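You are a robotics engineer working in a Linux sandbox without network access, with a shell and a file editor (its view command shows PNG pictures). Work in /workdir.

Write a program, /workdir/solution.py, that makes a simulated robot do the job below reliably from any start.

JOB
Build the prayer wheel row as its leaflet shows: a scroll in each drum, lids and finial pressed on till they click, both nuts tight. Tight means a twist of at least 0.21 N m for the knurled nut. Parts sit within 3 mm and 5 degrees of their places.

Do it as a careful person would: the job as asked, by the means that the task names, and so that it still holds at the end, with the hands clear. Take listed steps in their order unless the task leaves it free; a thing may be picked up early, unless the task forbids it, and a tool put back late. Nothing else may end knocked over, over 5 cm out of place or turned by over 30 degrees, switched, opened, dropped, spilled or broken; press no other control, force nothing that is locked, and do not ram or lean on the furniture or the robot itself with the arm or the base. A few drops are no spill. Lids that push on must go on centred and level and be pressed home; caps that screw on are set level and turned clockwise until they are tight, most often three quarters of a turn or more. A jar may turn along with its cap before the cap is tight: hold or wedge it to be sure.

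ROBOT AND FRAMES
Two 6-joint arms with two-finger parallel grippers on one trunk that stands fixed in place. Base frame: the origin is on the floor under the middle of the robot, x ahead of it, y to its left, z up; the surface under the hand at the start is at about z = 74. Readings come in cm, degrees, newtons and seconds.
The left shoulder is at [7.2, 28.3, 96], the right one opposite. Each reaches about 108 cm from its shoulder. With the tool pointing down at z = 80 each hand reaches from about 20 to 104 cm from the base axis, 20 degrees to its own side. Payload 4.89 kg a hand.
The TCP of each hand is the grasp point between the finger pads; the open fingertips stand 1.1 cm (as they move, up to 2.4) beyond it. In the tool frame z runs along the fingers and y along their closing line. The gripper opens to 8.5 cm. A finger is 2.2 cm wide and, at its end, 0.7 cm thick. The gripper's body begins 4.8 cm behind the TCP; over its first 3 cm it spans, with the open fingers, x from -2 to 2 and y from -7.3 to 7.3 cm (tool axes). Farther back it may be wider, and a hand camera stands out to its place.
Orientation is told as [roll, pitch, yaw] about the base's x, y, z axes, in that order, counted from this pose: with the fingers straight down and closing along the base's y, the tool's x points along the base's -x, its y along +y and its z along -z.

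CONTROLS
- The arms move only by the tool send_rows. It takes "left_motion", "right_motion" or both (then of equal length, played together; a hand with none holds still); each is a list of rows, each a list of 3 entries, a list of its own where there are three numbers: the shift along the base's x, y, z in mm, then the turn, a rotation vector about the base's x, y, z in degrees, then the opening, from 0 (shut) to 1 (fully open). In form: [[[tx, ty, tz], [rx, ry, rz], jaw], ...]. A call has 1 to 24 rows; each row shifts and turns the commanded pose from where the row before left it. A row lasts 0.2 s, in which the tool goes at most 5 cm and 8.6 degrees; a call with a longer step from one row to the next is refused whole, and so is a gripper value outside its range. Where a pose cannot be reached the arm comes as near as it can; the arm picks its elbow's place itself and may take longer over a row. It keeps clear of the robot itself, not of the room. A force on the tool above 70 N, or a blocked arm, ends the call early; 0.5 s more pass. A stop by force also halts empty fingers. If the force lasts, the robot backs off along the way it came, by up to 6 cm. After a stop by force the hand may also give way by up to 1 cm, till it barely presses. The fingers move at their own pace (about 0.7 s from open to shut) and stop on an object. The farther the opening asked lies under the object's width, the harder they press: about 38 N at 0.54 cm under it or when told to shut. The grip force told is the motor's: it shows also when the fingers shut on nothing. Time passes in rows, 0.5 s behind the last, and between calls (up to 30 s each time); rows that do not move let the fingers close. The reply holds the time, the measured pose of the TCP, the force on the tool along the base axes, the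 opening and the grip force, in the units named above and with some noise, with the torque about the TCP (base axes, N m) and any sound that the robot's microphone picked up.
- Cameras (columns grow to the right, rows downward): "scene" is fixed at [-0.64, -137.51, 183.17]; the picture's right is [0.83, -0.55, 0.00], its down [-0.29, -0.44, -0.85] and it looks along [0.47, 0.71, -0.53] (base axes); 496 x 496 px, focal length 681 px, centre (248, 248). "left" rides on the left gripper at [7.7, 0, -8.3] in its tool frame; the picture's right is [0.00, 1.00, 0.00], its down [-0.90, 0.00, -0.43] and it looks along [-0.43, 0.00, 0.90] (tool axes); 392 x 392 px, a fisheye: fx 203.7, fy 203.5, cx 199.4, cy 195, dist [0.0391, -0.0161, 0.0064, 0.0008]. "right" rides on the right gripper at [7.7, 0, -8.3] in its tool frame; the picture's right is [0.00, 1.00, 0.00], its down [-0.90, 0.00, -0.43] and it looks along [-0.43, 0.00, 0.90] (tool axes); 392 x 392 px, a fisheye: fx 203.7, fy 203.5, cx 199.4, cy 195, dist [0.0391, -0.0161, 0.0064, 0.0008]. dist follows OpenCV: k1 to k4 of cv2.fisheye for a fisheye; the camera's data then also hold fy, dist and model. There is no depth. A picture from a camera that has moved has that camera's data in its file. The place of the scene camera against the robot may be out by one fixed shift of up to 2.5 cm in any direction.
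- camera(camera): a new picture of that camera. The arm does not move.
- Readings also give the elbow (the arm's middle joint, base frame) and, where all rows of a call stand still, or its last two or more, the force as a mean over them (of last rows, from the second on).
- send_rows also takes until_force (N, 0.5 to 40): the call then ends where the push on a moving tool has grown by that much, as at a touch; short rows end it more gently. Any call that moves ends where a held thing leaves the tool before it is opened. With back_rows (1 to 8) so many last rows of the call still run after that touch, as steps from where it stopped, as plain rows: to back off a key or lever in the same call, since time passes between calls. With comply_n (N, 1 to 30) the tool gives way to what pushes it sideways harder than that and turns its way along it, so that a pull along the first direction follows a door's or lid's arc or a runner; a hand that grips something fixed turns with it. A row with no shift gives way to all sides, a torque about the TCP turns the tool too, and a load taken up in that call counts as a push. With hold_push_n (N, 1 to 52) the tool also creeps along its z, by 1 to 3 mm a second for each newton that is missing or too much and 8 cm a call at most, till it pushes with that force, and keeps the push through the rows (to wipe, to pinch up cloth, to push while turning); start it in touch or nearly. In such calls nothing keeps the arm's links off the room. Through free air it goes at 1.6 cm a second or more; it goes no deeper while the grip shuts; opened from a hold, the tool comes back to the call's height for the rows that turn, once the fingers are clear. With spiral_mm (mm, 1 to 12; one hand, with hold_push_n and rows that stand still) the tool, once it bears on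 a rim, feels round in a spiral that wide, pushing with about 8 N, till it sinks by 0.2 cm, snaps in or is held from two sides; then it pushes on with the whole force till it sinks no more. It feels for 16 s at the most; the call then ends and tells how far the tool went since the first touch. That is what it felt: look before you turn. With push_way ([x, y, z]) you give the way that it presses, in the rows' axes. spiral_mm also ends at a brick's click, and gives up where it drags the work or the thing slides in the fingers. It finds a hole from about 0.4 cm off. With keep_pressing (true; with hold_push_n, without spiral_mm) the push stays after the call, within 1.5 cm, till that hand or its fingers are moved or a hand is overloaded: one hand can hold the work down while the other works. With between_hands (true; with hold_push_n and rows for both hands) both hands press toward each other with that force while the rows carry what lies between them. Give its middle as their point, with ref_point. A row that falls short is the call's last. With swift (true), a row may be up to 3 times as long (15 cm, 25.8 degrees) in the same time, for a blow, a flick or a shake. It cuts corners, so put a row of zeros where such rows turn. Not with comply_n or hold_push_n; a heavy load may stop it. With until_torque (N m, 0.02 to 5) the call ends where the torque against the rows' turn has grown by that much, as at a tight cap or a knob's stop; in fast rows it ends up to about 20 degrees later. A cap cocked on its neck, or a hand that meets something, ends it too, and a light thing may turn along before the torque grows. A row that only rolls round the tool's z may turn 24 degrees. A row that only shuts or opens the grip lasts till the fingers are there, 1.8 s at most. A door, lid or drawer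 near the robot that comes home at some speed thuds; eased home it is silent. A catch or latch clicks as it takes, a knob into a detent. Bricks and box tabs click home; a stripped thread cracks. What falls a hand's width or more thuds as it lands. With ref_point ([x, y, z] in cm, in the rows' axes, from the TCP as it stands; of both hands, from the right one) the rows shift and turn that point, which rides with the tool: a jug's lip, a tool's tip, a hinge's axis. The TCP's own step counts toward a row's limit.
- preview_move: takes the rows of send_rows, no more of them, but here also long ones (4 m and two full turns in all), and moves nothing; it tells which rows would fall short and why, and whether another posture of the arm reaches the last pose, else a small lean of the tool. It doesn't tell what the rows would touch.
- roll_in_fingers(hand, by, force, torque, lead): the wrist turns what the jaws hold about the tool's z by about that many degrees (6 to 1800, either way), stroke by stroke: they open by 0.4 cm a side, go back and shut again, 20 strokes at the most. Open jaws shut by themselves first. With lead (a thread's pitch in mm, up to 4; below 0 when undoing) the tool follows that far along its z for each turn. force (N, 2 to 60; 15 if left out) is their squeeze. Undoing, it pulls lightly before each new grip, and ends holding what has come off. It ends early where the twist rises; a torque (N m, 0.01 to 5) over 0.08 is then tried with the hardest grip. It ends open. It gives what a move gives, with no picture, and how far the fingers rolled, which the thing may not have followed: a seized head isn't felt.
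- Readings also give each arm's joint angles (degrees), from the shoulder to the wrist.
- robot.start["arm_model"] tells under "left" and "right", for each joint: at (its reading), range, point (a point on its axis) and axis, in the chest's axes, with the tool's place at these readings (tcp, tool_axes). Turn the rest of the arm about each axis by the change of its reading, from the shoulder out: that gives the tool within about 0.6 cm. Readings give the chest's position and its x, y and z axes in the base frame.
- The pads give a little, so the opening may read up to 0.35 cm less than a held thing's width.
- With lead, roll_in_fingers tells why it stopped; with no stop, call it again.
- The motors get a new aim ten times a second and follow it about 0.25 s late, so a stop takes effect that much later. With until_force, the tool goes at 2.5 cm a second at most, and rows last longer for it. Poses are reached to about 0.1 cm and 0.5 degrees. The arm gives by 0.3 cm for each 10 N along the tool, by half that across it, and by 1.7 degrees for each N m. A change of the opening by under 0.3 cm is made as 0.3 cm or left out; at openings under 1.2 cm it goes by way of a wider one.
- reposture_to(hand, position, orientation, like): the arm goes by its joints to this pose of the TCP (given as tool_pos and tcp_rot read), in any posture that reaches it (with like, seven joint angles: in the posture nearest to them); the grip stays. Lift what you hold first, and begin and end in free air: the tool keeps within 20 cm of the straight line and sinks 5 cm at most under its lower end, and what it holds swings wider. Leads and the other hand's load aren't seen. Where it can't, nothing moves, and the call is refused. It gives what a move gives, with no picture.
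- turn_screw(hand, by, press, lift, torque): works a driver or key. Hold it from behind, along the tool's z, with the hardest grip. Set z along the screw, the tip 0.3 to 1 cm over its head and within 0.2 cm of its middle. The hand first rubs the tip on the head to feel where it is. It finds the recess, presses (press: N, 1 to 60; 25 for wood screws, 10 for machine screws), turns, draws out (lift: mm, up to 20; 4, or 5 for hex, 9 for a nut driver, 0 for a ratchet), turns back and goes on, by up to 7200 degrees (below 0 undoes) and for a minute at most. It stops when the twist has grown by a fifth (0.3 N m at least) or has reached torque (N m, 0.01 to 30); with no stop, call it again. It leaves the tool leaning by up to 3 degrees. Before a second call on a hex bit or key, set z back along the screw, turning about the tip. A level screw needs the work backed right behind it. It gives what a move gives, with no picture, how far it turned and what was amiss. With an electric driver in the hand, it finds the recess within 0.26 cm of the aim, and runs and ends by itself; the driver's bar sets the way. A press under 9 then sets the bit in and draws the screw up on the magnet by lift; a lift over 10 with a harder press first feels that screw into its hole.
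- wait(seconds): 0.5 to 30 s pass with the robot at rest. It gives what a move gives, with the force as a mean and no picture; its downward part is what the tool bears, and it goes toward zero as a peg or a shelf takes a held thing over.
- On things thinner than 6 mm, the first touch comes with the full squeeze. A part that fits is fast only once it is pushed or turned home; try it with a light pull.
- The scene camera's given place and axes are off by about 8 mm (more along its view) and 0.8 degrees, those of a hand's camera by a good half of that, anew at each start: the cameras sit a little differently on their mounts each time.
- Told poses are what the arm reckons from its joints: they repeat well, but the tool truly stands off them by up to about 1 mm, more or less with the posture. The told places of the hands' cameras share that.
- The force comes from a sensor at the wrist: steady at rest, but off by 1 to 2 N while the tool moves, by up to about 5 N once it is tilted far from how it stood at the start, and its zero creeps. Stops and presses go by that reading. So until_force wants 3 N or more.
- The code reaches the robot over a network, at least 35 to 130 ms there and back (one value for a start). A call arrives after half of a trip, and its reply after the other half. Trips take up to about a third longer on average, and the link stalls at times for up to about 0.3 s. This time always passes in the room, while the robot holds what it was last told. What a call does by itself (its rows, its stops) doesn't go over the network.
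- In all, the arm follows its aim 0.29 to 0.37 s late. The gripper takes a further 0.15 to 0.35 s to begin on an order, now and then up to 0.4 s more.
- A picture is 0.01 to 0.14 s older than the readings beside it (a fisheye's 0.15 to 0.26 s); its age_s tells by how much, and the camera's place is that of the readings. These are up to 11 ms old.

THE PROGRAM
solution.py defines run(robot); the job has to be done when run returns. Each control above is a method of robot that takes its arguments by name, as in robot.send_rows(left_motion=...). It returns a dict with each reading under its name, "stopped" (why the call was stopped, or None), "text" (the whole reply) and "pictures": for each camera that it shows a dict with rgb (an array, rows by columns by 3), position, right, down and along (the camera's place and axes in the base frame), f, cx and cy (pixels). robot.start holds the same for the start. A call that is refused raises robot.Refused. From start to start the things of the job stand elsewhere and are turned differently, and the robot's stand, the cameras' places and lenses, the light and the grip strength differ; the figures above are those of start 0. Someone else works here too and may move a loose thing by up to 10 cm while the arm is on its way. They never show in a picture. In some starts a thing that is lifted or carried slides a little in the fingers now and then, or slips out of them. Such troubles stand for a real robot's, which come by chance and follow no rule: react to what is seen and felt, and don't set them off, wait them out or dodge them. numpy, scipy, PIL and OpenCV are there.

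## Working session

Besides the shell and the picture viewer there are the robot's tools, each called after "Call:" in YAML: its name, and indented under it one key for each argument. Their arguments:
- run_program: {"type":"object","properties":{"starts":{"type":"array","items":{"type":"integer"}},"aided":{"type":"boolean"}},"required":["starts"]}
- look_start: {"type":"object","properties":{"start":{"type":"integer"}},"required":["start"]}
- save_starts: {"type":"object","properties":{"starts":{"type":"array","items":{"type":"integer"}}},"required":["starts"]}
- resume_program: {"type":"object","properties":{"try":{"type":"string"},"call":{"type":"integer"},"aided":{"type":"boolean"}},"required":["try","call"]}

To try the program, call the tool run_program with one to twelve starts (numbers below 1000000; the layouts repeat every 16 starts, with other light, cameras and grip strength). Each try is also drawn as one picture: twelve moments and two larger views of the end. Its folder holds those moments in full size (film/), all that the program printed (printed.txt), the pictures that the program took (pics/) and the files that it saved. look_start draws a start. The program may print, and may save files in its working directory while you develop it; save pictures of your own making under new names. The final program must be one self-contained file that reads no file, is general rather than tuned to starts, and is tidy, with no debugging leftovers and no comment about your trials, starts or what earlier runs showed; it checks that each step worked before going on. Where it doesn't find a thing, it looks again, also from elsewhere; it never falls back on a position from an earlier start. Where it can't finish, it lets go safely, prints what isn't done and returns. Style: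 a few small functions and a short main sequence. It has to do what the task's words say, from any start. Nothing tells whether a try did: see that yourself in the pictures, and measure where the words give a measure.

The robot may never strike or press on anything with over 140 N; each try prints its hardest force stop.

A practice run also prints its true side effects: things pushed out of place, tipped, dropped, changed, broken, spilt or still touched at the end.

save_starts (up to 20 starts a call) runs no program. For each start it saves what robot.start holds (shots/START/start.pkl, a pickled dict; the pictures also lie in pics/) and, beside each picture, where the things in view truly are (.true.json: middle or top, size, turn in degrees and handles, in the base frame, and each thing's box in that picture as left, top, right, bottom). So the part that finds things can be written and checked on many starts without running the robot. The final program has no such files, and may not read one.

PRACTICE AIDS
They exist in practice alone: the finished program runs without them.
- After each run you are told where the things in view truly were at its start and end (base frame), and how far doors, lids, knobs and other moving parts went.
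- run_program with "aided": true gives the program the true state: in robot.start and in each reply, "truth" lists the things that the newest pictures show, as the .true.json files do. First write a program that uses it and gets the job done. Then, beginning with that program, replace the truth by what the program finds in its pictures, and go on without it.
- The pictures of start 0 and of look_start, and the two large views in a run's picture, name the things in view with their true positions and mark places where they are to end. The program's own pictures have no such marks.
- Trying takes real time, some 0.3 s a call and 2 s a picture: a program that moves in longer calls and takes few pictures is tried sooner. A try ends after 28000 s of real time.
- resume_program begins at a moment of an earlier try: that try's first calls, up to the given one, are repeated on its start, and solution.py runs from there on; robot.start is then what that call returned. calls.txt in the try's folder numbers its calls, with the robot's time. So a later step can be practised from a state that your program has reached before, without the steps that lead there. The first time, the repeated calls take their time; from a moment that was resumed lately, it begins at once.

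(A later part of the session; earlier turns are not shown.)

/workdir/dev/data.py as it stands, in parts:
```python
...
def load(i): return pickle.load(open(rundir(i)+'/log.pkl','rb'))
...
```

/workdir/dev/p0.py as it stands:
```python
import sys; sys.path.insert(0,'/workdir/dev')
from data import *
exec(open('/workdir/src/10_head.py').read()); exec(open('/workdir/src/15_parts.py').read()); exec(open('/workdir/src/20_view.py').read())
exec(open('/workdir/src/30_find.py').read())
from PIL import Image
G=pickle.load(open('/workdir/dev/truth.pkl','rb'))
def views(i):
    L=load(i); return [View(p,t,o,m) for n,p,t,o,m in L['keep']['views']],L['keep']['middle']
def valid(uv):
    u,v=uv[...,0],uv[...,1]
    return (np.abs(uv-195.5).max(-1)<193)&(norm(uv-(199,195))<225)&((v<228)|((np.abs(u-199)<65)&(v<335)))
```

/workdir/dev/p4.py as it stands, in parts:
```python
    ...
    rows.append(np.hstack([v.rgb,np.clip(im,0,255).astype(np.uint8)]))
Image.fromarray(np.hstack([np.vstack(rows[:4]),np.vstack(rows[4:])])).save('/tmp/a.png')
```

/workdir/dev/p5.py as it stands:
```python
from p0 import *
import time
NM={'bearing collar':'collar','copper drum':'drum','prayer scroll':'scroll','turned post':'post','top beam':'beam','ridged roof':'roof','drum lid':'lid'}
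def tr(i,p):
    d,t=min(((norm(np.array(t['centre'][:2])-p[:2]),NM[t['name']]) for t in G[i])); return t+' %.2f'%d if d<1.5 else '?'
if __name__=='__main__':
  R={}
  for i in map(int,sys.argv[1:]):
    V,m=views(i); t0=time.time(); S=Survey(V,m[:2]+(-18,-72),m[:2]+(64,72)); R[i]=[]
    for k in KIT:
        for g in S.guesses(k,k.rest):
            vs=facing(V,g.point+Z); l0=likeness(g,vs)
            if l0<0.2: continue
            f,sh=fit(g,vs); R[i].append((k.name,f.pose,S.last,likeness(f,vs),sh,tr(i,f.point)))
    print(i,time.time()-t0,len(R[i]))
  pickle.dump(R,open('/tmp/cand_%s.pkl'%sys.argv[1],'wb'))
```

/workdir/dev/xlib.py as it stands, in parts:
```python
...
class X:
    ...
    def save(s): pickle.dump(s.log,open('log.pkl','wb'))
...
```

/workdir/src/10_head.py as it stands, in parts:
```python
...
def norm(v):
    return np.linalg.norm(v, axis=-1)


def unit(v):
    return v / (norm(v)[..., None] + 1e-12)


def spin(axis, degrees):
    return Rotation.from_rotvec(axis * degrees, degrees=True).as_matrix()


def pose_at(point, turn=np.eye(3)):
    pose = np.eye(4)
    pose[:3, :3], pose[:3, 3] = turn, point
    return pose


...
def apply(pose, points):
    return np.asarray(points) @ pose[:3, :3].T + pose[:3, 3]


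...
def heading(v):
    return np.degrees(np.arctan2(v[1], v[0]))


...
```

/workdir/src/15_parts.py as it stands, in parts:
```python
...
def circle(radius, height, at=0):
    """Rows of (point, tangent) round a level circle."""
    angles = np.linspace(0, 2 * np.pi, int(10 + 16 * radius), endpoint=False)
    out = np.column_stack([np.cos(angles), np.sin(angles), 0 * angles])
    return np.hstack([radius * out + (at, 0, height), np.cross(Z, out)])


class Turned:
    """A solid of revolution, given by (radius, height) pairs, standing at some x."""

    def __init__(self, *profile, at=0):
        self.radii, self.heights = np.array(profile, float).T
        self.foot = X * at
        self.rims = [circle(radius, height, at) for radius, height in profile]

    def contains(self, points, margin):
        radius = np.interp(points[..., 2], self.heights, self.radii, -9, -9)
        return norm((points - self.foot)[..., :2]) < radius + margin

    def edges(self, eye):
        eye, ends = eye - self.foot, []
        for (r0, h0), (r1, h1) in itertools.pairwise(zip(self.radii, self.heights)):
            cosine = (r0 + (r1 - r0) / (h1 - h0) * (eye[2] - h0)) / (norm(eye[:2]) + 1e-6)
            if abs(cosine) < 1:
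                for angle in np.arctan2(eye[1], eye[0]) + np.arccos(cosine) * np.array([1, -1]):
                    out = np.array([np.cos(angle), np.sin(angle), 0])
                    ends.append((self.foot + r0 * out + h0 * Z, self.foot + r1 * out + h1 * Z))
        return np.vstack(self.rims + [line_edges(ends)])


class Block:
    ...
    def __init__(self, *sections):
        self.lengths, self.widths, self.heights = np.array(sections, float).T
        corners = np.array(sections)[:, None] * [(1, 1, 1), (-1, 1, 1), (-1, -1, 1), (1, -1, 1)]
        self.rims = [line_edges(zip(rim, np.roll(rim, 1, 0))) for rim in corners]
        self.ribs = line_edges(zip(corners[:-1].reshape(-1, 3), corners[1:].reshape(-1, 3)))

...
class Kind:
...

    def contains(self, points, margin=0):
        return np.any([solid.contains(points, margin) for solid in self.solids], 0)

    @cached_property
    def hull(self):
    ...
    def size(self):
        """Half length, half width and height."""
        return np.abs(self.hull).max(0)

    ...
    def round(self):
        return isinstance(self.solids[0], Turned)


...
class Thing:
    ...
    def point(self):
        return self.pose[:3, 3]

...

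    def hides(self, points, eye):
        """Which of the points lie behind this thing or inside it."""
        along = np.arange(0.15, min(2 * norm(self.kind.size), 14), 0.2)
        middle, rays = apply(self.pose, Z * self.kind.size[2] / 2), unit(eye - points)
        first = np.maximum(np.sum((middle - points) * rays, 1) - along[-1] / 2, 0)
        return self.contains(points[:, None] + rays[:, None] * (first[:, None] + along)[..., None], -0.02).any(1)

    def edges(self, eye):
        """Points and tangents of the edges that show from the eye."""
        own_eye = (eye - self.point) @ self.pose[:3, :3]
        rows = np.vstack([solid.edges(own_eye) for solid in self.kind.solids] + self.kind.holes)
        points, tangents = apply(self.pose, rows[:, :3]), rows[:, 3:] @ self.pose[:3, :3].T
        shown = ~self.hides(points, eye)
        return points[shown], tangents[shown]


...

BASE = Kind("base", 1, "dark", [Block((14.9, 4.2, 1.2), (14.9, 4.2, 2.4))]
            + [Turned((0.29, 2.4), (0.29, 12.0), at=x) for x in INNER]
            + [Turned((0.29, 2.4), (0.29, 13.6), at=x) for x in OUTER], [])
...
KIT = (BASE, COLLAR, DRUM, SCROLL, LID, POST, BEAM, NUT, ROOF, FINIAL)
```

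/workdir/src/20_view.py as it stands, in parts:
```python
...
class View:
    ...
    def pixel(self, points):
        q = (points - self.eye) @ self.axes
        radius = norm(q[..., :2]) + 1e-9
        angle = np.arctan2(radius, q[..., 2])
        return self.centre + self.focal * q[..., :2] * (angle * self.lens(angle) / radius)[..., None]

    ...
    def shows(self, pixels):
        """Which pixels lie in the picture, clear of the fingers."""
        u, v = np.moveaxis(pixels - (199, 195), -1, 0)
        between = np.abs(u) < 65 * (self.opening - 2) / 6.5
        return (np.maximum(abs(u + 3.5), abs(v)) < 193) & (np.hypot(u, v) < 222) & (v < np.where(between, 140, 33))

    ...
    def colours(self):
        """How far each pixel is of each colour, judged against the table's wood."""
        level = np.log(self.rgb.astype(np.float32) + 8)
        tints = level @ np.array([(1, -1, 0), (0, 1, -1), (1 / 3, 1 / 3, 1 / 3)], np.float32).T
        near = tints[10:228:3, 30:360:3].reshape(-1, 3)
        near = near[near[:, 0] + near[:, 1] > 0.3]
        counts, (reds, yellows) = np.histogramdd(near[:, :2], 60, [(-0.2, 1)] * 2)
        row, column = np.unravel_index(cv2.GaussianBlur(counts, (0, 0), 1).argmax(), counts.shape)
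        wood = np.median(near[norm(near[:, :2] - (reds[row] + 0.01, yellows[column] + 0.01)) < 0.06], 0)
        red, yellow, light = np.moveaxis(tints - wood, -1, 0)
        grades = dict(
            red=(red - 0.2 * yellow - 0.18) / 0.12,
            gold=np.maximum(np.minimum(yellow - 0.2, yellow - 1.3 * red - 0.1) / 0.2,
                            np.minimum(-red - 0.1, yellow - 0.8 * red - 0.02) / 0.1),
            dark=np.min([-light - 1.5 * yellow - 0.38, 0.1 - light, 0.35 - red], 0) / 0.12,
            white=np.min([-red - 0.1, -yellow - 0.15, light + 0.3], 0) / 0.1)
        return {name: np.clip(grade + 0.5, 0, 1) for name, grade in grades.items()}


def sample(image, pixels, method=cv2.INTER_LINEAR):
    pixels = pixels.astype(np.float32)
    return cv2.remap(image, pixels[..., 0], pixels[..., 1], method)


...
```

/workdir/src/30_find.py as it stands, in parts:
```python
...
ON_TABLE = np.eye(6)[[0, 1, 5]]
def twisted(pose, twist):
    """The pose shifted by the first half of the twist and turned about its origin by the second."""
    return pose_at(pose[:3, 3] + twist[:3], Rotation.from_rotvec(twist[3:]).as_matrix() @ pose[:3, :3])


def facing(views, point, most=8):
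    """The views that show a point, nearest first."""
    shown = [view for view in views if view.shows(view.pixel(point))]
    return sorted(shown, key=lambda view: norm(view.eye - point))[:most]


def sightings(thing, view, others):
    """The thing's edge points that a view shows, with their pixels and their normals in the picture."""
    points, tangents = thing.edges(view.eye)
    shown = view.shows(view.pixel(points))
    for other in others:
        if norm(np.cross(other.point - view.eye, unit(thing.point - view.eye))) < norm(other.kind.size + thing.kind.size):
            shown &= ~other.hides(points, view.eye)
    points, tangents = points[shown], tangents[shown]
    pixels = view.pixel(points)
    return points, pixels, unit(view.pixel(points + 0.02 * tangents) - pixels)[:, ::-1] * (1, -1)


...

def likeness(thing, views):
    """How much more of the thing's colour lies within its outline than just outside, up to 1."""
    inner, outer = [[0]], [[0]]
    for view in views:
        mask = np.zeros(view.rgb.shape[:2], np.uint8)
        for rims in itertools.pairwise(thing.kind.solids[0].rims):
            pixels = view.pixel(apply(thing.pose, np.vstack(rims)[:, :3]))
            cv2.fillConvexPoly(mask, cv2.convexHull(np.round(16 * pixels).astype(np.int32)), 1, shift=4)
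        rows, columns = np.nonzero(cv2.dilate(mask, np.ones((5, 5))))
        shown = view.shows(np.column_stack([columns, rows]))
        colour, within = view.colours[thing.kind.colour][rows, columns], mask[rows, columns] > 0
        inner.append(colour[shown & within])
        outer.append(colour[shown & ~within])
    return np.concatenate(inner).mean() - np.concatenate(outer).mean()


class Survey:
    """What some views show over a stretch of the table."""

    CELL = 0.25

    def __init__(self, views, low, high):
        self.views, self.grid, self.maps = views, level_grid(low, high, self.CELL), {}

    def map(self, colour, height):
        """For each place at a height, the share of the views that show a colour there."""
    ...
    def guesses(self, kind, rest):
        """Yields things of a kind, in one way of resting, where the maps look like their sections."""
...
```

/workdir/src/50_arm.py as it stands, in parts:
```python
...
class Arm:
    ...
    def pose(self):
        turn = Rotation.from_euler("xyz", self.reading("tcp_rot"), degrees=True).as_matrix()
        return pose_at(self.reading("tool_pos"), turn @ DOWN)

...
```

```bash
cd /workdir && python - <<'E'
s=open('/workdir/src/30_find.py').read()
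a=s.index("def sightings"); b=s.index("def likeness")
s=s[:a]+'''class Edges:
    """A thing's edge points in one view: pixels, normals, and how the pixels follow each freedom."""

    def __init__(self, thing, view, others, freedoms):
        points, tangents = thing.edges(view.eye)
        shown = view.shows(view.pixel(points))
        for other in others:
            if norm(np.cross(other.point - view.eye, unit(thing.point - view.eye))) < norm(other.kind.size + thing.kind.size):
                shown &= ~other.hides(points, view.eye)
        points, tangents = points[shown], tangents[shown]
        self.view, self.pixels = view, view.pixel(points)
        self.normals = unit(view.pixel(points + 0.02 * tangents) - self.pixels)[:, ::-1] * (1, -1)
        ways = [f[:3] + np.cross(f[3:], points - thing.point) for f in freedoms]
        self.follow = np.stack([view.pixel(points + 1e-3 * way) - self.pixels for way in ways], 1) / 1e-3

    def contrast(self, shifts):
        """The change of colour across each point, for several shifts of it."""
        places, half = self.pixels[:, None] + shifts, self.normals[:, None] / 2
        change = sample(self.view.lab, places + half, cv2.INTER_CUBIC) - sample(self.view.lab, places - half, cv2.INTER_CUBIC)
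        return np.sqrt(np.einsum("ijk,ijk->ij", change, change))


def edges_in(views, thing, others, freedoms):
    return [edges for edges in (Edges(thing, view, others, freedoms) for view in views) if len(edges.pixels)]


def search(thing, views, spans, others=(), freedoms=ON_TABLE):
    """The thing at the best of a grid of twists within the spans."""
    tries = np.array(list(itertools.product(*(np.linspace(-span, span, 11 if span else 1) for span in spans))))
    scores = -1e-3 * norm(tries)
    for edges in edges_in(views, thing, others, freedoms):
        contrast = edges.contrast(tries @ edges.follow)
        scores += np.sum(contrast / (contrast + 8), 0)
    return Thing(thing.kind, twisted(thing.pose, tries[scores.argmax()] @ freedoms))


def fit(thing, views, others=(), freedoms=ON_TABLE, reaches=(2, 1.5, 1.2)):
    """The thing, moved so that its edges lie on those in the views, and the share of them that do."""
    for reach in reaches:
        rows, offsets = [np.zeros((0, len(freedoms) + 2))], np.linspace(-reach, reach, 25)
        for edges in edges_in(views, thing, others, freedoms):
            contrast = edges.contrast(edges.normals[:, None] * offsets[:, None])
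            gap, peak = offsets[contrast.argmax(1)], contrast.max(1)
            slope = np.sum(edges.follow * edges.normals[:, None], 2)
            rows.append(np.column_stack([slope, gap, (abs(gap) < reach) * peak / (peak + 4)]))
        rows, change = np.vstack(rows), np.zeros(len(freedoms))
        slopes, gaps, weights = rows[:, :-2], rows[:, -2], rows[:, -1]
        for _ in range(6):
            trust = weights / (1 + ((slopes @ change - gaps) / (0.4 * reach)) ** 2)
            change = np.linalg.solve(slopes.T * trust @ slopes + 5 * np.eye(len(change)), slopes.T * trust @ gaps)
        thing = Thing(thing.kind, twisted(thing.pose, change @ freedoms))
    return thing, trust.sum() / (len(trust) + 5)


'''+s[b:]
open('/workdir/src/30_find.py','w').write(s)
E
cd dev; cat > p6.py <<'E'
from p5 import *
def overlay(v,t,half,n=300,others=(),col=(0,255,255),C=None):
    C=apply(t.pose,Z*min(t.kind.size[2]/2,5)) if C is None else C
    d=unit(C-v.eye); r=unit(np.cross(d,Z)); dn=np.cross(d,r)
    a=np.linspace(-half,half,n); g=C+a[None,:,None]*r+a[:,None,None]*dn
    im=sample(v.rgb,v.pixel(g),cv2.INTER_CUBIC).copy()
    if col is None: return im
    P=t.edges(v.eye)[0]
    for o in others: P=P[~o.hides(P,v.eye)]
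    q=P-v.eye; q=q*(norm(C-v.eye)/(q@d))[:,None]
    for u,w in zip(q@r,q@dn): cv2.circle(im,(int(round((u+half)/2/half*(n-1))),int(round((w+half)/2/half*(n-1)))),0 if n<250 else 1,col,-1)
    return im
def grid(ims,c,f='/tmp/a.png'):
    ims=ims+[0*ims[0]]*(-len(ims)%c); Image.fromarray(np.vstack([np.hstack(ims[k:k+c]) for k in range(0,len(ims),c)])).save(f)
if __name__=='__main__':
  ims=[];B={}
  for i in range(16):
    V,m=views(i); S=Survey(V,m[:2]+(-18,-60),m[:2]+(64,60)); out=[]
    for g in list(S.guesses(BASE,np.eye(4)))[:4]:
        vs=facing(V,g.point+Z*2,6); t0=time.time(); fr=np.array([[*g.pose[:3,0],0,0,0],[*g.pose[:3,1],0,0,0],[0,0,0,0,0,1]])
        f=search(g,vs,(0,1,0.06),(),fr); f=search(f,vs,(3,0,0),(),fr); f=search(f,vs,(0.6,0.3,0.015),(),fr); f,sh=fit(f,vs); out.append((sh,likeness(f,vs),g,f,vs))
    sh,l,g,f,vs=max(out,key=lambda r:r[0]); B[i]=f.pose
    print(i,g.point.round(2),f.point.round(2),round(heading(f.pose[:,0]),1),[(round(r[0],2),round(r[1],2)) for r in out],time.time()-t0)
    ims.append(overlay(vs[0],f,18,400))
  grid(ims,4); pickle.dump(B,open('bases.pkl','wb'))
E
python p6.py | sed 's/np.float64//g'
```

```text
0 [82.98  0.62 74.  ] [82.95 -2.12 74.  ] 89.8 [((0.21), (0.45)), ((0.3), (0.43)), ((0.14), (0.25)), ((0.07), (0.01))] 0.2557551860809326
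1 [83.1   8.33 74.  ] [82.93  8.17 74.  ] 90.1 [((0.28), (0.62)), ((0.12), (0.39)), ((0.09), (0.25)), ((0.11), (0.24))] 0.2804374694824219
2 [82.96  9.73 74.  ] [82.96  8.2  74.  ] 90.2 [((0.32), (0.5)), ((0.31), (0.46)), ((0.17), (0.37))] 1.2361245155334473
3 [83.   -0.83 74.  ] [82.97 -2.09 74.  ] 89.9 [((0.28), (0.51))] 0.8431861400604248
4 [83.16 -5.62 74.  ] [82.96 -7.21 74.  ] 89.7 [((0.28), (0.48)), ((0.16), (0.41))] 0.7990574836730957
5 [83.13  6.7  74.  ] [83.02  7.95 74.  ] 89.8 [((0.36), (0.53)), ((0.21), (0.53))] 0.8446485996246338
6 [ 82.96 -13.31  74.  ] [ 82.92 -12.16  74.  ] 89.9 [((0.36), (0.5)), ((0.09), (0.2)), ((0.16), (0.28)), ((0.08), (0.23))] 0.9152474403381348
7 [83.37  1.79 74.  ] [83.1   3.05 74.  ] 90.0 [((0.18), (0.53)), ((0.36), (0.47)), ((0.14), (0.28))] 0.7672064304351807
8 [83.2  -0.74 74.  ] [82.91 -1.98 74.  ] 89.9 [((0.29), (0.48)), ((0.29), (0.48)), ((0.12), (0.3)), ((0.08), (0.24))] 0.21110796928405762
9 [ 83.08 -10.67  74.  ] [ 82.94 -11.84  74.  ] 90.0 [((0.34), (0.63)), ((0.33), (0.62)), ((0.09), (0.23)), ((0.09), (0.21))] 0.3515350818634033
10 [ 83.22 -12.5   74.  ] [ 82.98 -12.04  74.  ] 90.0 [((0.33), (0.52)), ((0.32), (0.49)), ((0.1), (0.03)), ((0.1), (0.15))] 0.1867995262145996
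11 [83.3  10.81 74.  ] [83.06  8.1  74.  ] 90.0 [((0.32), (0.47)), ((0.33), (0.4)), ((0.14), (0.41)), ((0.13), (0.25))] 0.18220162391662598
12 [83.06 -0.75 74.  ] [82.89 -1.91 74.  ] 89.9 [((0.32), (0.55)), ((0.16), (0.41)), ((0.08), (0.22)), ((0.08), (0.22))] 0.43590354919433594
13 [83.02  4.27 74.  ] [82.95  3.07 74.  ] 90.1 [((0.3), (0.48)), ((0.24), (0.45))] 0.6890113353729248
14 [83.2   9.37 74.  ] [83.    7.99 74.  ] 90.2 [((0.32), (0.55)), ((0.15), (0.49)), ((0.09), (0.26)), ((0.09), (0.25))] 0.18511462211608887
15 [ 68.12 -46.76  74.  ] [ 68.12 -46.9   74.  ] 90.2 [((0.31), (0.47)), ((0.08), (0.18)), ((0.09), (0.04)), ((0.1), (0.11))] 0.3261401653289795
```

View /tmp/a.png

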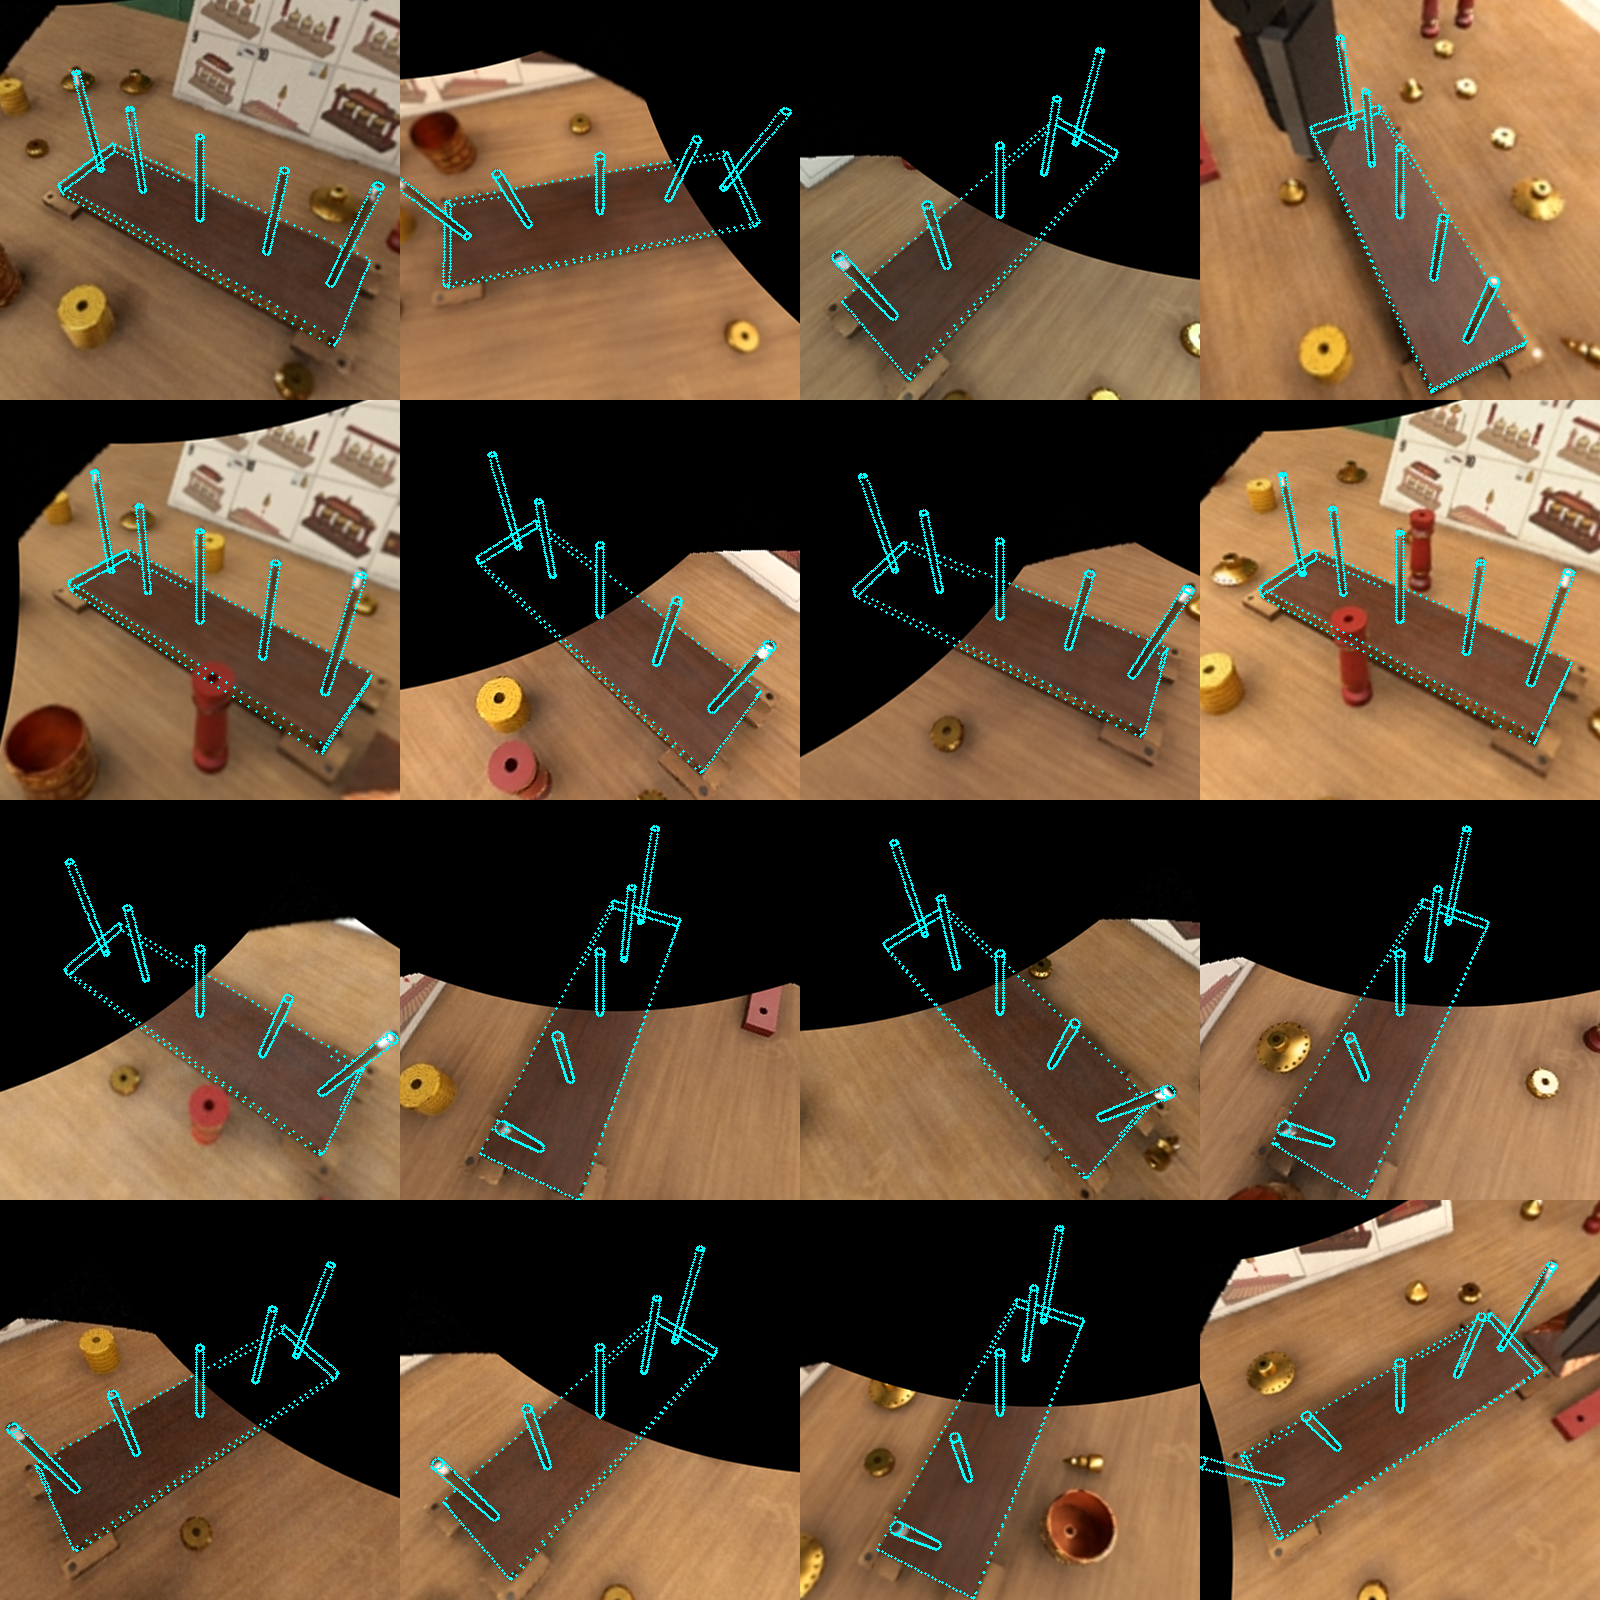

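```bash
cd /workdir && python - <<'E'
s=open('/workdir/src/15_parts.py').read()
a=s.index("    def hides"); b=s.index("    def edges(self, eye):\n        \"\"\"Points")
s=s[:a]+'''    def hides(self, points, eye):
        """Which of the points lie behind this thing or inside it."""
        starts, rays = self.own(points), unit(self.own(eye) - self.own(points))
        hidden = np.zeros(len(points), bool)
        for solid in self.kind.solids:
            bounds = (solid.box[:, None] - starts) / (rays + 1e-9)
            enter, leave = np.maximum(bounds.min(0).max(1), 0.12), bounds.max(0).min(1)
            hit = enter < leave
            if hit.any():
                along = np.linspace(enter[hit], leave[hit], 20)[..., None]
                hidden[hit] |= solid.contains(starts[hit] + rays[hit] * along, -0.02).any(0)
        return hidden

'''+s[b:]
s=s.replace('''    def contains(self, points, margin=0):
        return self.kind.contains((points - self.point) @ self.pose[:3, :3], margin)
''','''    def own(self, points):
        return (points - self.point) @ self.pose[:3, :3]

    def contains(self, points, margin=0):
        return np.any([solid.contains(self.own(points), margin) for solid in self.kind.solids], 0)
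''').replace('''        own_eye = (eye - self.point) @ self.pose[:3, :3]
        rows = np.vstack([solid.edges(own_eye) for''','''        rows = np.vstack([solid.edges(self.own(eye)) for''').replace('''    def contains(self, points, margin=0):
        return np.any([solid.contains(points, margin) for solid in self.solids], 0)

''','')
s=s.replace('''        self.rims = [circle(radius, height, at) for radius, height in profile]
''','''        self.rims = [circle(radius, height, at) for radius, height in profile]
        self.box = bounding_box(self.rims)
''').replace('''        self.ribs = line''','''        self.box = bounding_box(self.rims)
        self.ribs = line''').replace('''class Turned:''','''def bounding_box(rims):
    points = np.vstack(rims)[:, :3]
    return np.array([points.min(0), points.max(0)])


class Turned:''')
open('/workdir/src/15_parts.py','w').write(s)
s=open('/workdir/src/30_find.py').read()
s=s.replace('''            if norm(np.cross(other.point - view.eye, unit(thing.point - view.eye))) < norm(other.kind.size + thing.kind.size):
                shown''','''            shown''')
open('/workdir/src/30_find.py','w').write(s)
E
cd dev; cat > p7.py <<'E'
from p6 import *
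B=pickle.load(open('bases.pkl','rb'))
# per-view residual profiles of the base, grouped by edge
acc={}
for i in range(16):
    V,m=views(i); t=Thing(BASE,B[i])
    for v in facing(V,t.point+2*Z,12):
        f,_=fit(t,[v]); e=f.own(v.eye)
        def prof(name,P,T,D):
            P=apply(f.pose,P); T=f.pose[:3,:3]@T; D=f.pose[:3,:3]@D; ok=v.shows(v.pixel(P))&(norm(P-v.eye)<36); P=P[ok]
            if not len(P): return
            n=unit(v.pixel(P+.02*T)-v.pixel(P))[:,::-1]*(1,-1); pl=v.pixel(P[:,None]+D*off[:,None])
            c=norm(sample(v.lab,pl+n[:,None]/2,cv2.INTER_CUBIC)-sample(v.lab,pl-n[:,None]/2,cv2.INTER_CUBIC)); acc.setdefault(name,[]).append(c)
        off=np.arange(-2.6,0.61,0.02); s=np.sign(e[1]); xs=np.linspace(-10,10,20)[:,None]*X
        if abs(e[1])>12: prof('near z',xs+(0,4.2*s,2.4),X,Z)
        off=np.arange(-0.6,0.61,0.02)
        for k in (1,-1):
            side=k*e[1]-4.2
            prof('y '+('far' if side<-12 else 'top' if side<0 else 'near'),xs+(0,4.2*k,2.4),X,Y*k)
            side=k*e[0]-14.9
            prof('x '+('far' if side<-14 else 'top' if side<0 else 'near'),np.linspace(-3,3,10)[:,None]*Y+(14.9*k,0,2.4),Y,X*k)
for k,c in acc.items():
    c=np.vstack(c).mean(0); off=np.arange(-2.6 if k=='near z' else -.6,0.61,0.02)
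    pk=[j for j in range(1,len(c)-1) if c[j]>c[j-1] and c[j]>=c[j+1]]
    print(k,len(np.vstack(acc[k])),[(round(float(off[j]),2),round(float(c[j]),1)) for j in pk])
E
python p7.py
```

```text
y near 869 [(0.0, 4.5)]
y far 308 [(-0.06, 7.4)]
x top 258 [(0.04, 4.7)]
near z 605 [(-2.12, 9.0), (-1.24, 5.8), (0.02, 4.5)]
x near 575 [(0.02, 5.2), (0.56, 4.4)]
y top 28 [(-0.06, 5.8), (0.56, 2.0)]
x far 19 [(-0.02, 5.3), (0.56, 3.5)]
```

```bash
cd /workdir/dev; sed 's/^        f,_=fit(t,\[v\]); e=f.own(v.eye)/        v.lab=cv2.GaussianBlur(100*(v.rgb.astype(np.float32)\/255)**float(sys.argv[1]),(0,0),0.7); f,_=fit(t,[v]); e=f.own(v.eye)/' p7.py > p7b.py; python p7b.py 1 & python p7b.py 2.2 > /tmp/o2; wait; cat /tmp/o2
```

```text
y near 871 [(0.0, 5.0)]
y far 308 [(-0.06, 10.7)]
x top 258 [(0.06, 6.3)]
near z 607 [(-2.12, 14.0), (-1.24, 7.4), (0.04, 4.6)]
x near 575 [(0.02, 7.8), (0.56, 6.2)]
y top 28 [(-0.06, 8.1), (0.56, 3.0)]
x far 19 [(-0.02, 7.6), (0.54, 4.8)]
y near 869 [(0.02, 2.8)]
y far 308 [(-0.04, 7.6)]
x top 258 [(0.06, 3.9)]
near z 606 [(-2.18, 7.9), (-1.26, 3.9), (-0.44, 2.0), (0.02, 2.5)]
x near 572 [(0.0, 3.5), (0.58, 3.3)]
y top 28 [(-0.56, 0.4), (-0.46, 0.3), (-0.06, 4.4), (0.58, 2.2)]
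x far 19 [(-0.04, 4.7), (0.52, 2.7)]
```

```bash
cd /workdir && sed -i 's/Block((14.9, 4.2, 1.2), (14.9, 4.2, 2.4))/Block((14.9, 4.17, 1.15), (14.9, 4.17, 2.39))/' src/15_parts.py && cat >> src/30_find.py <<'E'

    def finds(self, kind, rest):
        """Yields (score, thing) for the guesses that stand up to a closer comparison."""
        for thing in self.guesses(kind, rest):
            views = facing(self.views, thing.point + Z)
            if likeness(thing, views) > (0.3 if kind is BASE else 0.45):
                thing, share = settle(thing, views)
                yield likeness(thing, views), share, thing


def settle(thing, views, others=()):
    """A roughly placed thing on the table, fitted to the views."""
    along = unit(thing.pose[:3, 2 if thing.kind.round else 0] * (1, 1, 0) + 1e-6 * X)
    freedoms = np.array([[*along, 0, 0, 0], [*np.cross(Z, along), 0, 0, 0], [0, 0, 0, *Z]])
    if not thing.kind.round:
        for spans in ((0, 0.8, 0.05), (2, 0, 0), (2, 0, 0), (0.4, 0.2, 0.01)):
            thing = search(thing, views, spans, others, freedoms)
    else:
        thing = search(thing, views, (0.3, 0.3, 0.25 * (abs(thing.pose[2, 2]) < 0.9)), others, freedoms)
    return fit(thing, views, others)
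E
sed -i '/self.last = /d' src/30_find.py; cd dev; cat > p8.py <<'E'
from p6 import *
R={}
for i in map(int,sys.argv[1:]):
    V,m=views(i); t0=time.time(); S=Survey(V,m[:2]+(-18,-72),m[:2]+(64,72)); R[i]=[]
    for k in KIT:
        for l,sh,f in S.finds(k,k.rest): R[i].append((k.name,f.pose,l,sh,tr(i,f.point)))
    print(i,round(time.time()-t0,1),len(R[i]),end='; ')
pickle.dump(R,open('/tmp/cand_%s.pkl'%sys.argv[1],'wb'))
E
cat > p9.py <<'E'
from p6 import *
R={**pickle.load(open('/tmp/cand_0.pkl','rb')),**pickle.load(open('/tmp/cand_8.pkl','rb'))}
K={k.name:k for k in KIT}; W={}
for i in range(16):
    keep=[];rej=[]
    for r in sorted(R[i],key=lambda r:-r[2]-r[3]):
        t=Thing(K[r[0]],r[1]); c=apply(t.pose,Z*min(1,t.kind.size[2]/2)+Z*(1 if t.kind is BASE else 0))
        clash=[q for q in keep if Thing(K[q[0]],q[1]).contains(c,0.8) or norm(q[1][:2,3]-t.point[:2])<2]
        if clash: clash[0][5].append(r); continue
        if sum(q[0]==r[0] for q in keep)>=t.kind.count: rej.append(r); continue
        keep.append([*r,[]])
    W[i]=[(q[0],q[1]) for q in keep]
    print(i,len(keep),'| min',min((round(float(q[2]+q[3]),2),q[0]) for q in keep if q[0]!='base'),'| rej',[(q[0],round(float(q[2]+q[3]),2)) for q in rej[:2]],'| wrong',[(q[0],q[4]) for q in keep if q[0] not in('base','nut','finial') and (q[4].split()[0]!=q[0] or float(q[4].split()[1])>.22)],
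      '| close',[(q[0],q[5][0][0],round(float(q[2]+q[3]-q[5][0][2]-q[5][0][3]),2)) for q in keep if q[5] and q[5][0][0]!=q[0] and q[2]+q[3]-q[5][0][2]-q[5][0][3]<.15])
pickle.dump(W,open('worlds.pkl','wb'))
E
export OMP_NUM_THREADS=1; python p8.py 0 1 2 3 4 5 6 7 & python p8.py 8 9 10 11 12 13 14 15; wait; echo; python p9.py
```

```text
8 11.0 38; 9 9.5 29; 10 10.0 31; 11 10.8 29; 12 13.4 36; 13 9.3 30; 14 11.4 33; 15 9.4 34; 0 10.3 35; 1 8.4 32; 2 12.6 36; 3 10.0 31; 4 13.1 32; 5 12.5 37; 6 10.1 36; 7 10.4 31; 
0 20 | min (0.9, 'finial') | rej [('base', 0.42), ('base', 0.41)] | wrong [('scroll', 'scroll 0.28')] | close [('nut', 'collar', 0.02), ('nut', 'collar', 0.07)]
1 20 | min (0.9, 'finial') | rej [('base', 0.51), ('base', 0.31)] | wrong [('scroll', 'scroll 0.24')] | close [('nut', 'collar', 0.11)]
2 20 | min (0.89, 'finial') | rej [('base', 0.47), ('base', 0.45)] | wrong [('scroll', 'scroll 0.23'), ('scroll', 'scroll 0.24'), ('scroll', 'scroll 0.28'), ('lid', 'lid 0.25'), ('collar', 'collar 0.25'), ('post', 'post 0.26'), ('lid', 'lid 0.23'), ('drum', 'drum 0.24'), ('drum', 'drum 0.32'), ('drum', 'drum 0.26')] | close [('nut', 'collar', 0.04), ('nut', 'collar', 0.09)]
3 20 | min (0.94, 'nut') | rej [] | wrong [] | close [('nut', 'collar', 0.04), ('nut', 'collar', 0.11)]
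4 19 | min (0.97, 'finial') | rej [('collar', 0.9), ('base', 0.44)] | wrong [] | close [('nut', 'collar', 0.09)]
5 20 | min (0.96, 'drum') | rej [('base', 0.46), ('base', 0.43)] | wrong [] | close [('nut', 'collar', 0.14), ('nut', 'collar', 0.08)]
6 20 | min (0.91, 'roof') | rej [('base', 0.45)] | wrong [] | close [('nut', 'collar', 0.14), ('nut', 'collar', 0.08)]
7 19 | min (0.88, 'finial') | rej [('nut', 0.62), ('base', 0.49)] | wrong [('drum', 'drum 0.30'), ('lid', 'lid 0.23'), ('drum', 'drum 0.36'), ('lid', 'lid 0.23')] | close [('nut', 'collar', 0.05)]
8 20 | min (0.9, 'finial') | rej [('base', 0.38), ('base', 0.36)] | wrong [] | close [('nut', 'collar', 0.05), ('nut', 'collar', 0.06)]
9 19 | min (0.97, 'finial') | rej [('base', 0.51)] | wrong [] | close [('nut', 'collar', 0.12), ('nut', 'collar', 0.09)]
10 20 | min (0.91, 'roof') | rej [('base', 0.5), ('base', 0.39)] | wrong [] | close []
11 20 | min (0.94, 'roof') | rej [('base', 0.54)] | wrong [('scroll', 'scroll 0.23'), ('lid', 'lid 0.23')] | close [('nut', 'collar', 0.13)]
12 19 | min (0.97, 'drum') | rej [('drum', 0.72), ('roof', 0.67)] | wrong [('collar', 'collar 0.24')] | close [('nut', 'collar', 0.07)]
13 19 | min (0.96, 'roof') | rej [('base', 0.52), ('base', 0.41)] | wrong [] | close [('nut', 'collar', 0.15), ('nut', 'collar', 0.08)]
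14 20 | min (0.96, 'drum') | rej [('base', 0.53), ('base', 0.45)] | wrong [('drum', 'drum 0.29')] | close [('nut', 'collar', 0.05), ('nut', 'collar', 0.07)]
15 19 | min (0.96, 'drum') | rej [] | wrong [('drum', 'drum 0.24')] | close [('nut', 'collar', 0.07), ('nut', 'collar', 0.15)]
```

```bash
cd /workdir/dev; cat > p10.py <<'E'
from p6 import *
W=pickle.load(open('worlds.pkl','rb')); K={k.name:k for k in KIT}; ims=[]
for i in range(16):
    print(i,[k.name for k in KIT if sum(n==k.name for n,p in W[i])<k.count],[(n,p[:2,3].round(1).tolist())+((round(heading(p[:,2])),) if n=='finial' else ()) for n,p in W[i] if n in('nut','finial')])
    if i%2==0 and i<14 or i in (7,):
        V,m=views(i); row=[]
        for nm in ('collar','nut','finial'):
            t=[Thing(K[n],p) for n,p in W[i] if n==nm][-1]; vs=facing(V,t.point,4)
            row+=[overlay(v,t,2.6,130,col=None) for v in vs]+[np.zeros((130,130,3),np.uint8)]*(4-len(vs))
        ims+=row
grid(ims,12)
E
python p10.py
```

```text
0 [] [('nut', [106.8, -48.7]), ('nut', [76.2, -32.1]), ('finial', [75.8, -44.9], 119)]
1 [] [('nut', [67.7, -30.8]), ('nut', [93.1, -19.7]), ('finial', [65.4, 9.7], 85)]
2 [] [('nut', [55.5, -12.6]), ('nut', [90.6, -39.9]), ('finial', [93.6, -0.8], 11)]
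3 [] [('nut', [73.5, -19.3]), ('finial', [73.4, 16.4], -58), ('nut', [91.5, -10.4])]
4 ['nut'] [('nut', [97.4, -37.8]), ('finial', [98.1, -28.1], -131)]
5 [] [('nut', [96.4, -31.5]), ('nut', [102.4, -19.6]), ('finial', [73.7, 23.8], -4)]
6 [] [('nut', [95.1, -29.4]), ('nut', [97.7, -53.6]), ('finial', [64.8, -34.3], -52)]
7 ['collar'] [('nut', [84.1, -16.2]), ('nut', [78.3, -37.9]), ('finial', [98.5, 11.6], -140)]
8 [] [('nut', [61.6, -10.6]), ('nut', [96.4, -24.2]), ('finial', [57.7, -17.4], 86)]
9 ['collar'] [('nut', [92.5, -33.7]), ('nut', [100.6, -42.6]), ('finial', [94.6, -16.5], -145)]
10 [] [('nut', [93.6, -30.6]), ('nut', [75.3, -56.6]), ('finial', [83.9, -30.1], -7)]
11 [] [('nut', [94.4, -17.7]), ('finial', [65.6, -23.5], -101), ('nut', [102.1, -15.7])]
12 ['collar'] [('nut', [101.8, -34.8]), ('finial', [64.1, -19.6], -35), ('nut', [94.2, -7.1])]
13 ['collar'] [('nut', [67.2, -45.1]), ('nut', [83.1, -40.7]), ('finial', [71.3, -3.8], 44)]
14 [] [('nut', [93.7, -17.7]), ('nut', [93.8, -39.7]), ('finial', [72.4, 8.5], 13)]
15 ['roof'] [('nut', [83.9, -79.0]), ('finial', [50.8, -39.9], -108), ('nut', [80.4, -57.2])]
```

View /tmp/a.png

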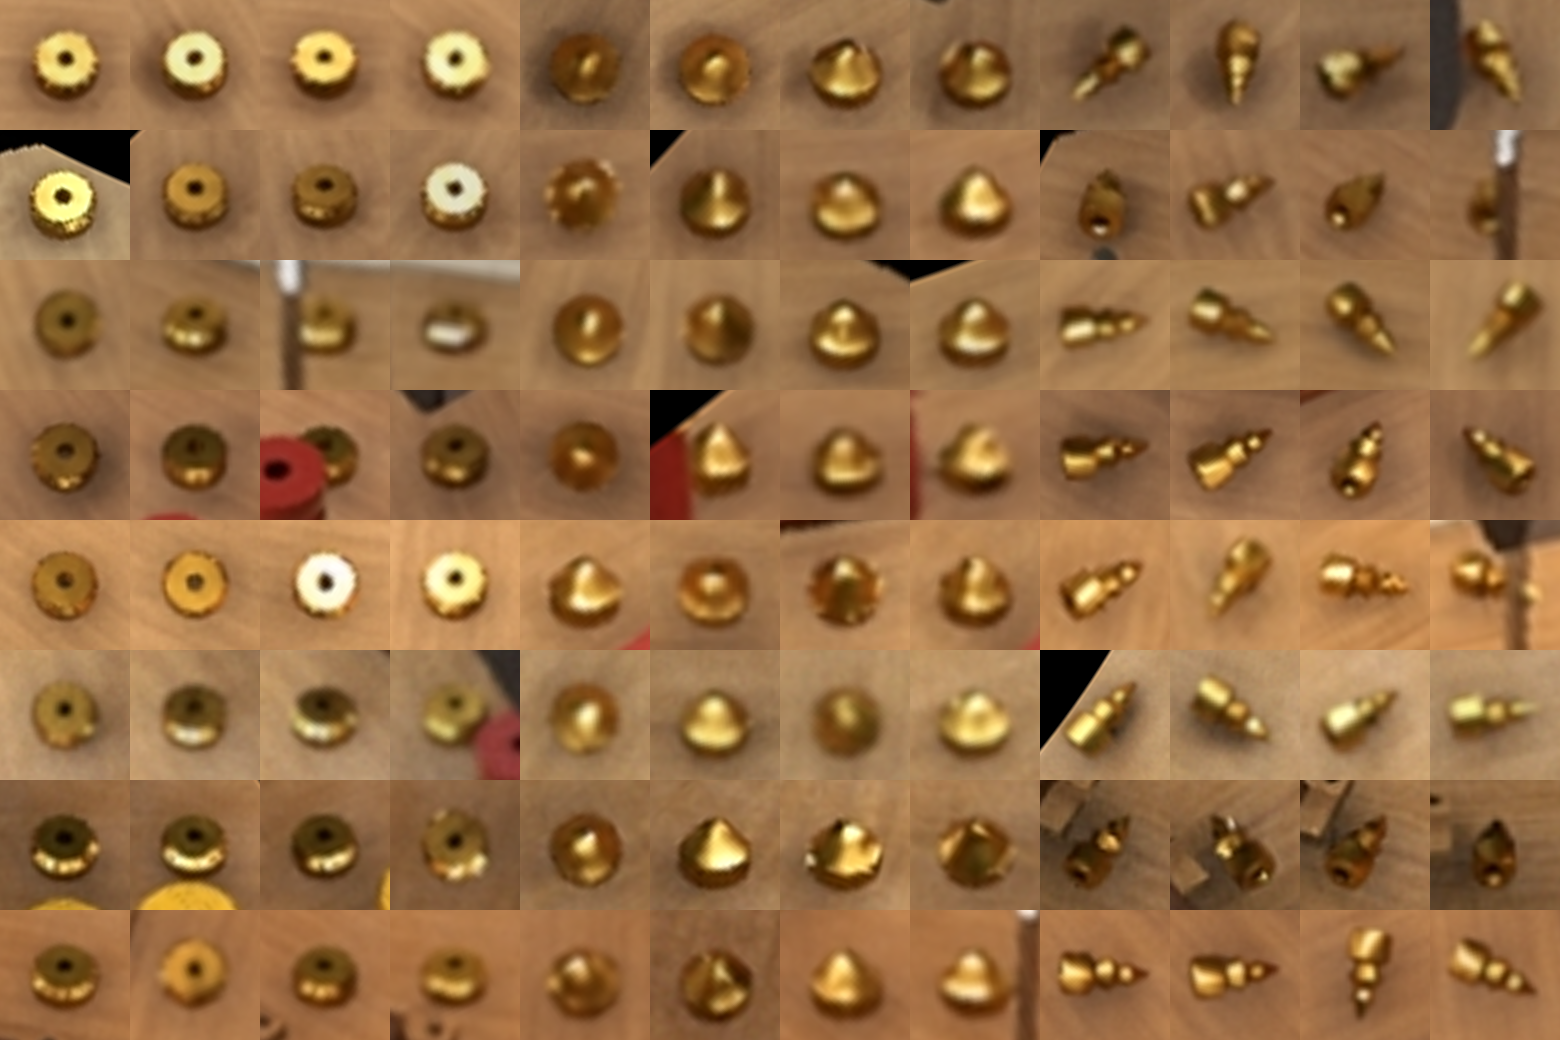

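```bash
cd /workdir && python - <<'E'
s=open('/workdir/src/20_view.py').read()
s=s.replace('''        grades = dict(''','''        _, patches, stats, _ = cv2.connectedComponentsWithStats(np.uint8(light > 0.3))
        glint = (patches > 0) & (stats[patches, cv2.CC_STAT_AREA] < 2000) & (red < -0.05)
        grades = dict(''').replace('''gold=np.maximum(np.minimum(yellow - 0.2, yellow - 1.3 * red - 0.1) / 0.2,
                            np.minimum(-red - 0.1, yellow - 0.8 * red - 0.02) / 0.1),''','''gold=np.max([np.minimum(yellow - 0.2, yellow - 1.3 * red - 0.1) / 0.2,
                         np.minimum(-red - 0.1, yellow - 0.8 * red - 0.02) / 0.1, glint - 0.5], 0),''').replace("np.clip(grade + 0.5, 0, 1) for","np.clip(grade + 0.5, 0, 1, dtype=np.float32) for")
open('/workdir/src/20_view.py','w').write(s)
s=open('/workdir/src/30_find.py').read()
s=s.replace('''class Survey:''','''def bore_shade(thing, views):
    """How much darker the top's middle is than the top around it."""
    points = apply(thing.pose, [circle(radius, thing.kind.size[2])[:10, :3] for radius in (0.05, 0.65)])
    levels = [np.log(np.median(sample(view.lab, view.pixel(points))[..., 0], 1) + 5) for view in views]
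    return np.median([around - middle for middle, around in levels])


class Survey:''').replace('''                yield likeness(thing, views), share, thing''','''                yield likeness(thing, views), share + (np.clip(bore_shade(thing, views) - 0.12, -0.2, 0.2) if kind is COLLAR else 0), thing''')
s=s.replace("(0.3 if kind is BASE else 0.45)","(0.45 if kind.round else 0.3)")
s=s.replace('''    points = apply(thing.pose, [circle(radius, thing.kind.size[2])[:10, :3] for radius in (0.05, 0.65)])''','''    points = apply(thing.pose, circle(1, 0)[:, :3] * np.array([[[0.05]], [[0.65]]]) + Z * thing.kind.size[2])''')
open('/workdir/src/30_find.py','w').write(s)
E
cd dev; export OMP_NUM_THREADS=1; python p8.py 0 1 2 3 4 5 6 7 & python p8.py 8 9 10 11 12 13 14 15; wait; echo; python p9.py | sed 's/| wrong.*| close/close/'
```

```text
0 11.2 41; 1 11.9 41; 2 15.3 41; 3 12.3 37; 4 14.4 38; 5 13.5 42; 6 13.1 41; 7 13.8 37; 8 13.2 41; 9 12.2 35; 10 14.2 40; 11 14.1 38; 12 13.1 44; 13 13.0 40; 14 15.5 39; 15 11.5 38; 
0 20 | min (0.91, 'finial') | rej [('base', 0.42), ('base', 0.41)] close []
1 20 | min (0.9, 'finial') | rej [('base', 0.51), ('base', 0.31)] close []
2 20 | min (0.9, 'finial') | rej [('base', 0.47), ('base', 0.45)] close []
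3 20 | min (0.96, 'nut') | rej [('collar', 0.19)] close []
4 20 | min (0.98, 'finial') | rej [('base', 0.44), ('base', 0.41)] close []
5 20 | min (0.96, 'drum') | rej [('base', 0.46), ('base', 0.43)] close []
6 20 | min (0.91, 'roof') | rej [('base', 0.45), ('roof', 0.32)] close []
7 19 | min (1.02, 'drum') | rej [('base', 0.49), ('base', 0.48)] close []
8 20 | min (0.91, 'finial') | rej [('finial', 0.46), ('base', 0.38)] close []
9 20 | min (0.98, 'finial') | rej [('base', 0.51)] close []
10 20 | min (0.91, 'roof') | rej [('base', 0.5), ('base', 0.39)] close []
11 20 | min (0.94, 'roof') | rej [('base', 0.54)] close []
12 20 | min (0.97, 'drum') | rej [('drum', 0.72), ('roof', 0.67)] close []
13 20 | min (0.96, 'roof') | rej [('base', 0.52), ('roof', 0.42)] close []
14 20 | min (0.96, 'drum') | rej [('base', 0.53), ('base', 0.45)] close []
15 20 | min (0.81, 'roof') | rej [] close []
```

```bash
cd /workdir/dev; cat > p11.py <<'E'
from p6 import *
W=pickle.load(open('worlds.pkl','rb')); print([k.name for k in KIT if sum(n==k.name for n,p in W[7])<k.count])
V,m=views(7); t=Thing(FINIAL,pose_at((98.5,11.6,74),spin(Z,-140))@FINIAL.rest); ims=[]
S=Survey(V,m[:2]+(-18,-72),m[:2]+(64,72))
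for g in S.guesses(FINIAL,FINIAL.rest): print(g.point.round(1),round(likeness(g,facing(V,g.point+Z)),2),end='; ')
for v in facing(V,t.point):
    ims.append(overlay(v,t,3,190)); 
for v in facing(V,t.point):
    v.rgb=np.dstack([np.uint8(255*v.colours['gold'])]*3); ims.append(overlay(v,t,3,190)); 
grid(ims,len(ims)//2)
E
python p11.py
```

```text
['finial']
[43.6 74.  75. ] 0.0; [79.9 22.8 75. ] 0.38; [66.9 -1.7 75. ] 0.47; [78.1 37.3 75. ] 0.35; [66.6 -3.7 75. ] 0.48; [82.1 25.5 75. ] 0.36; [75.6 35.3 75. ] 0.34; [79.9 26.  75. ] 0.39; [75.6 38.5 75. ] 0.34; [64.9 -9.5 75. ] 0.45; 
```

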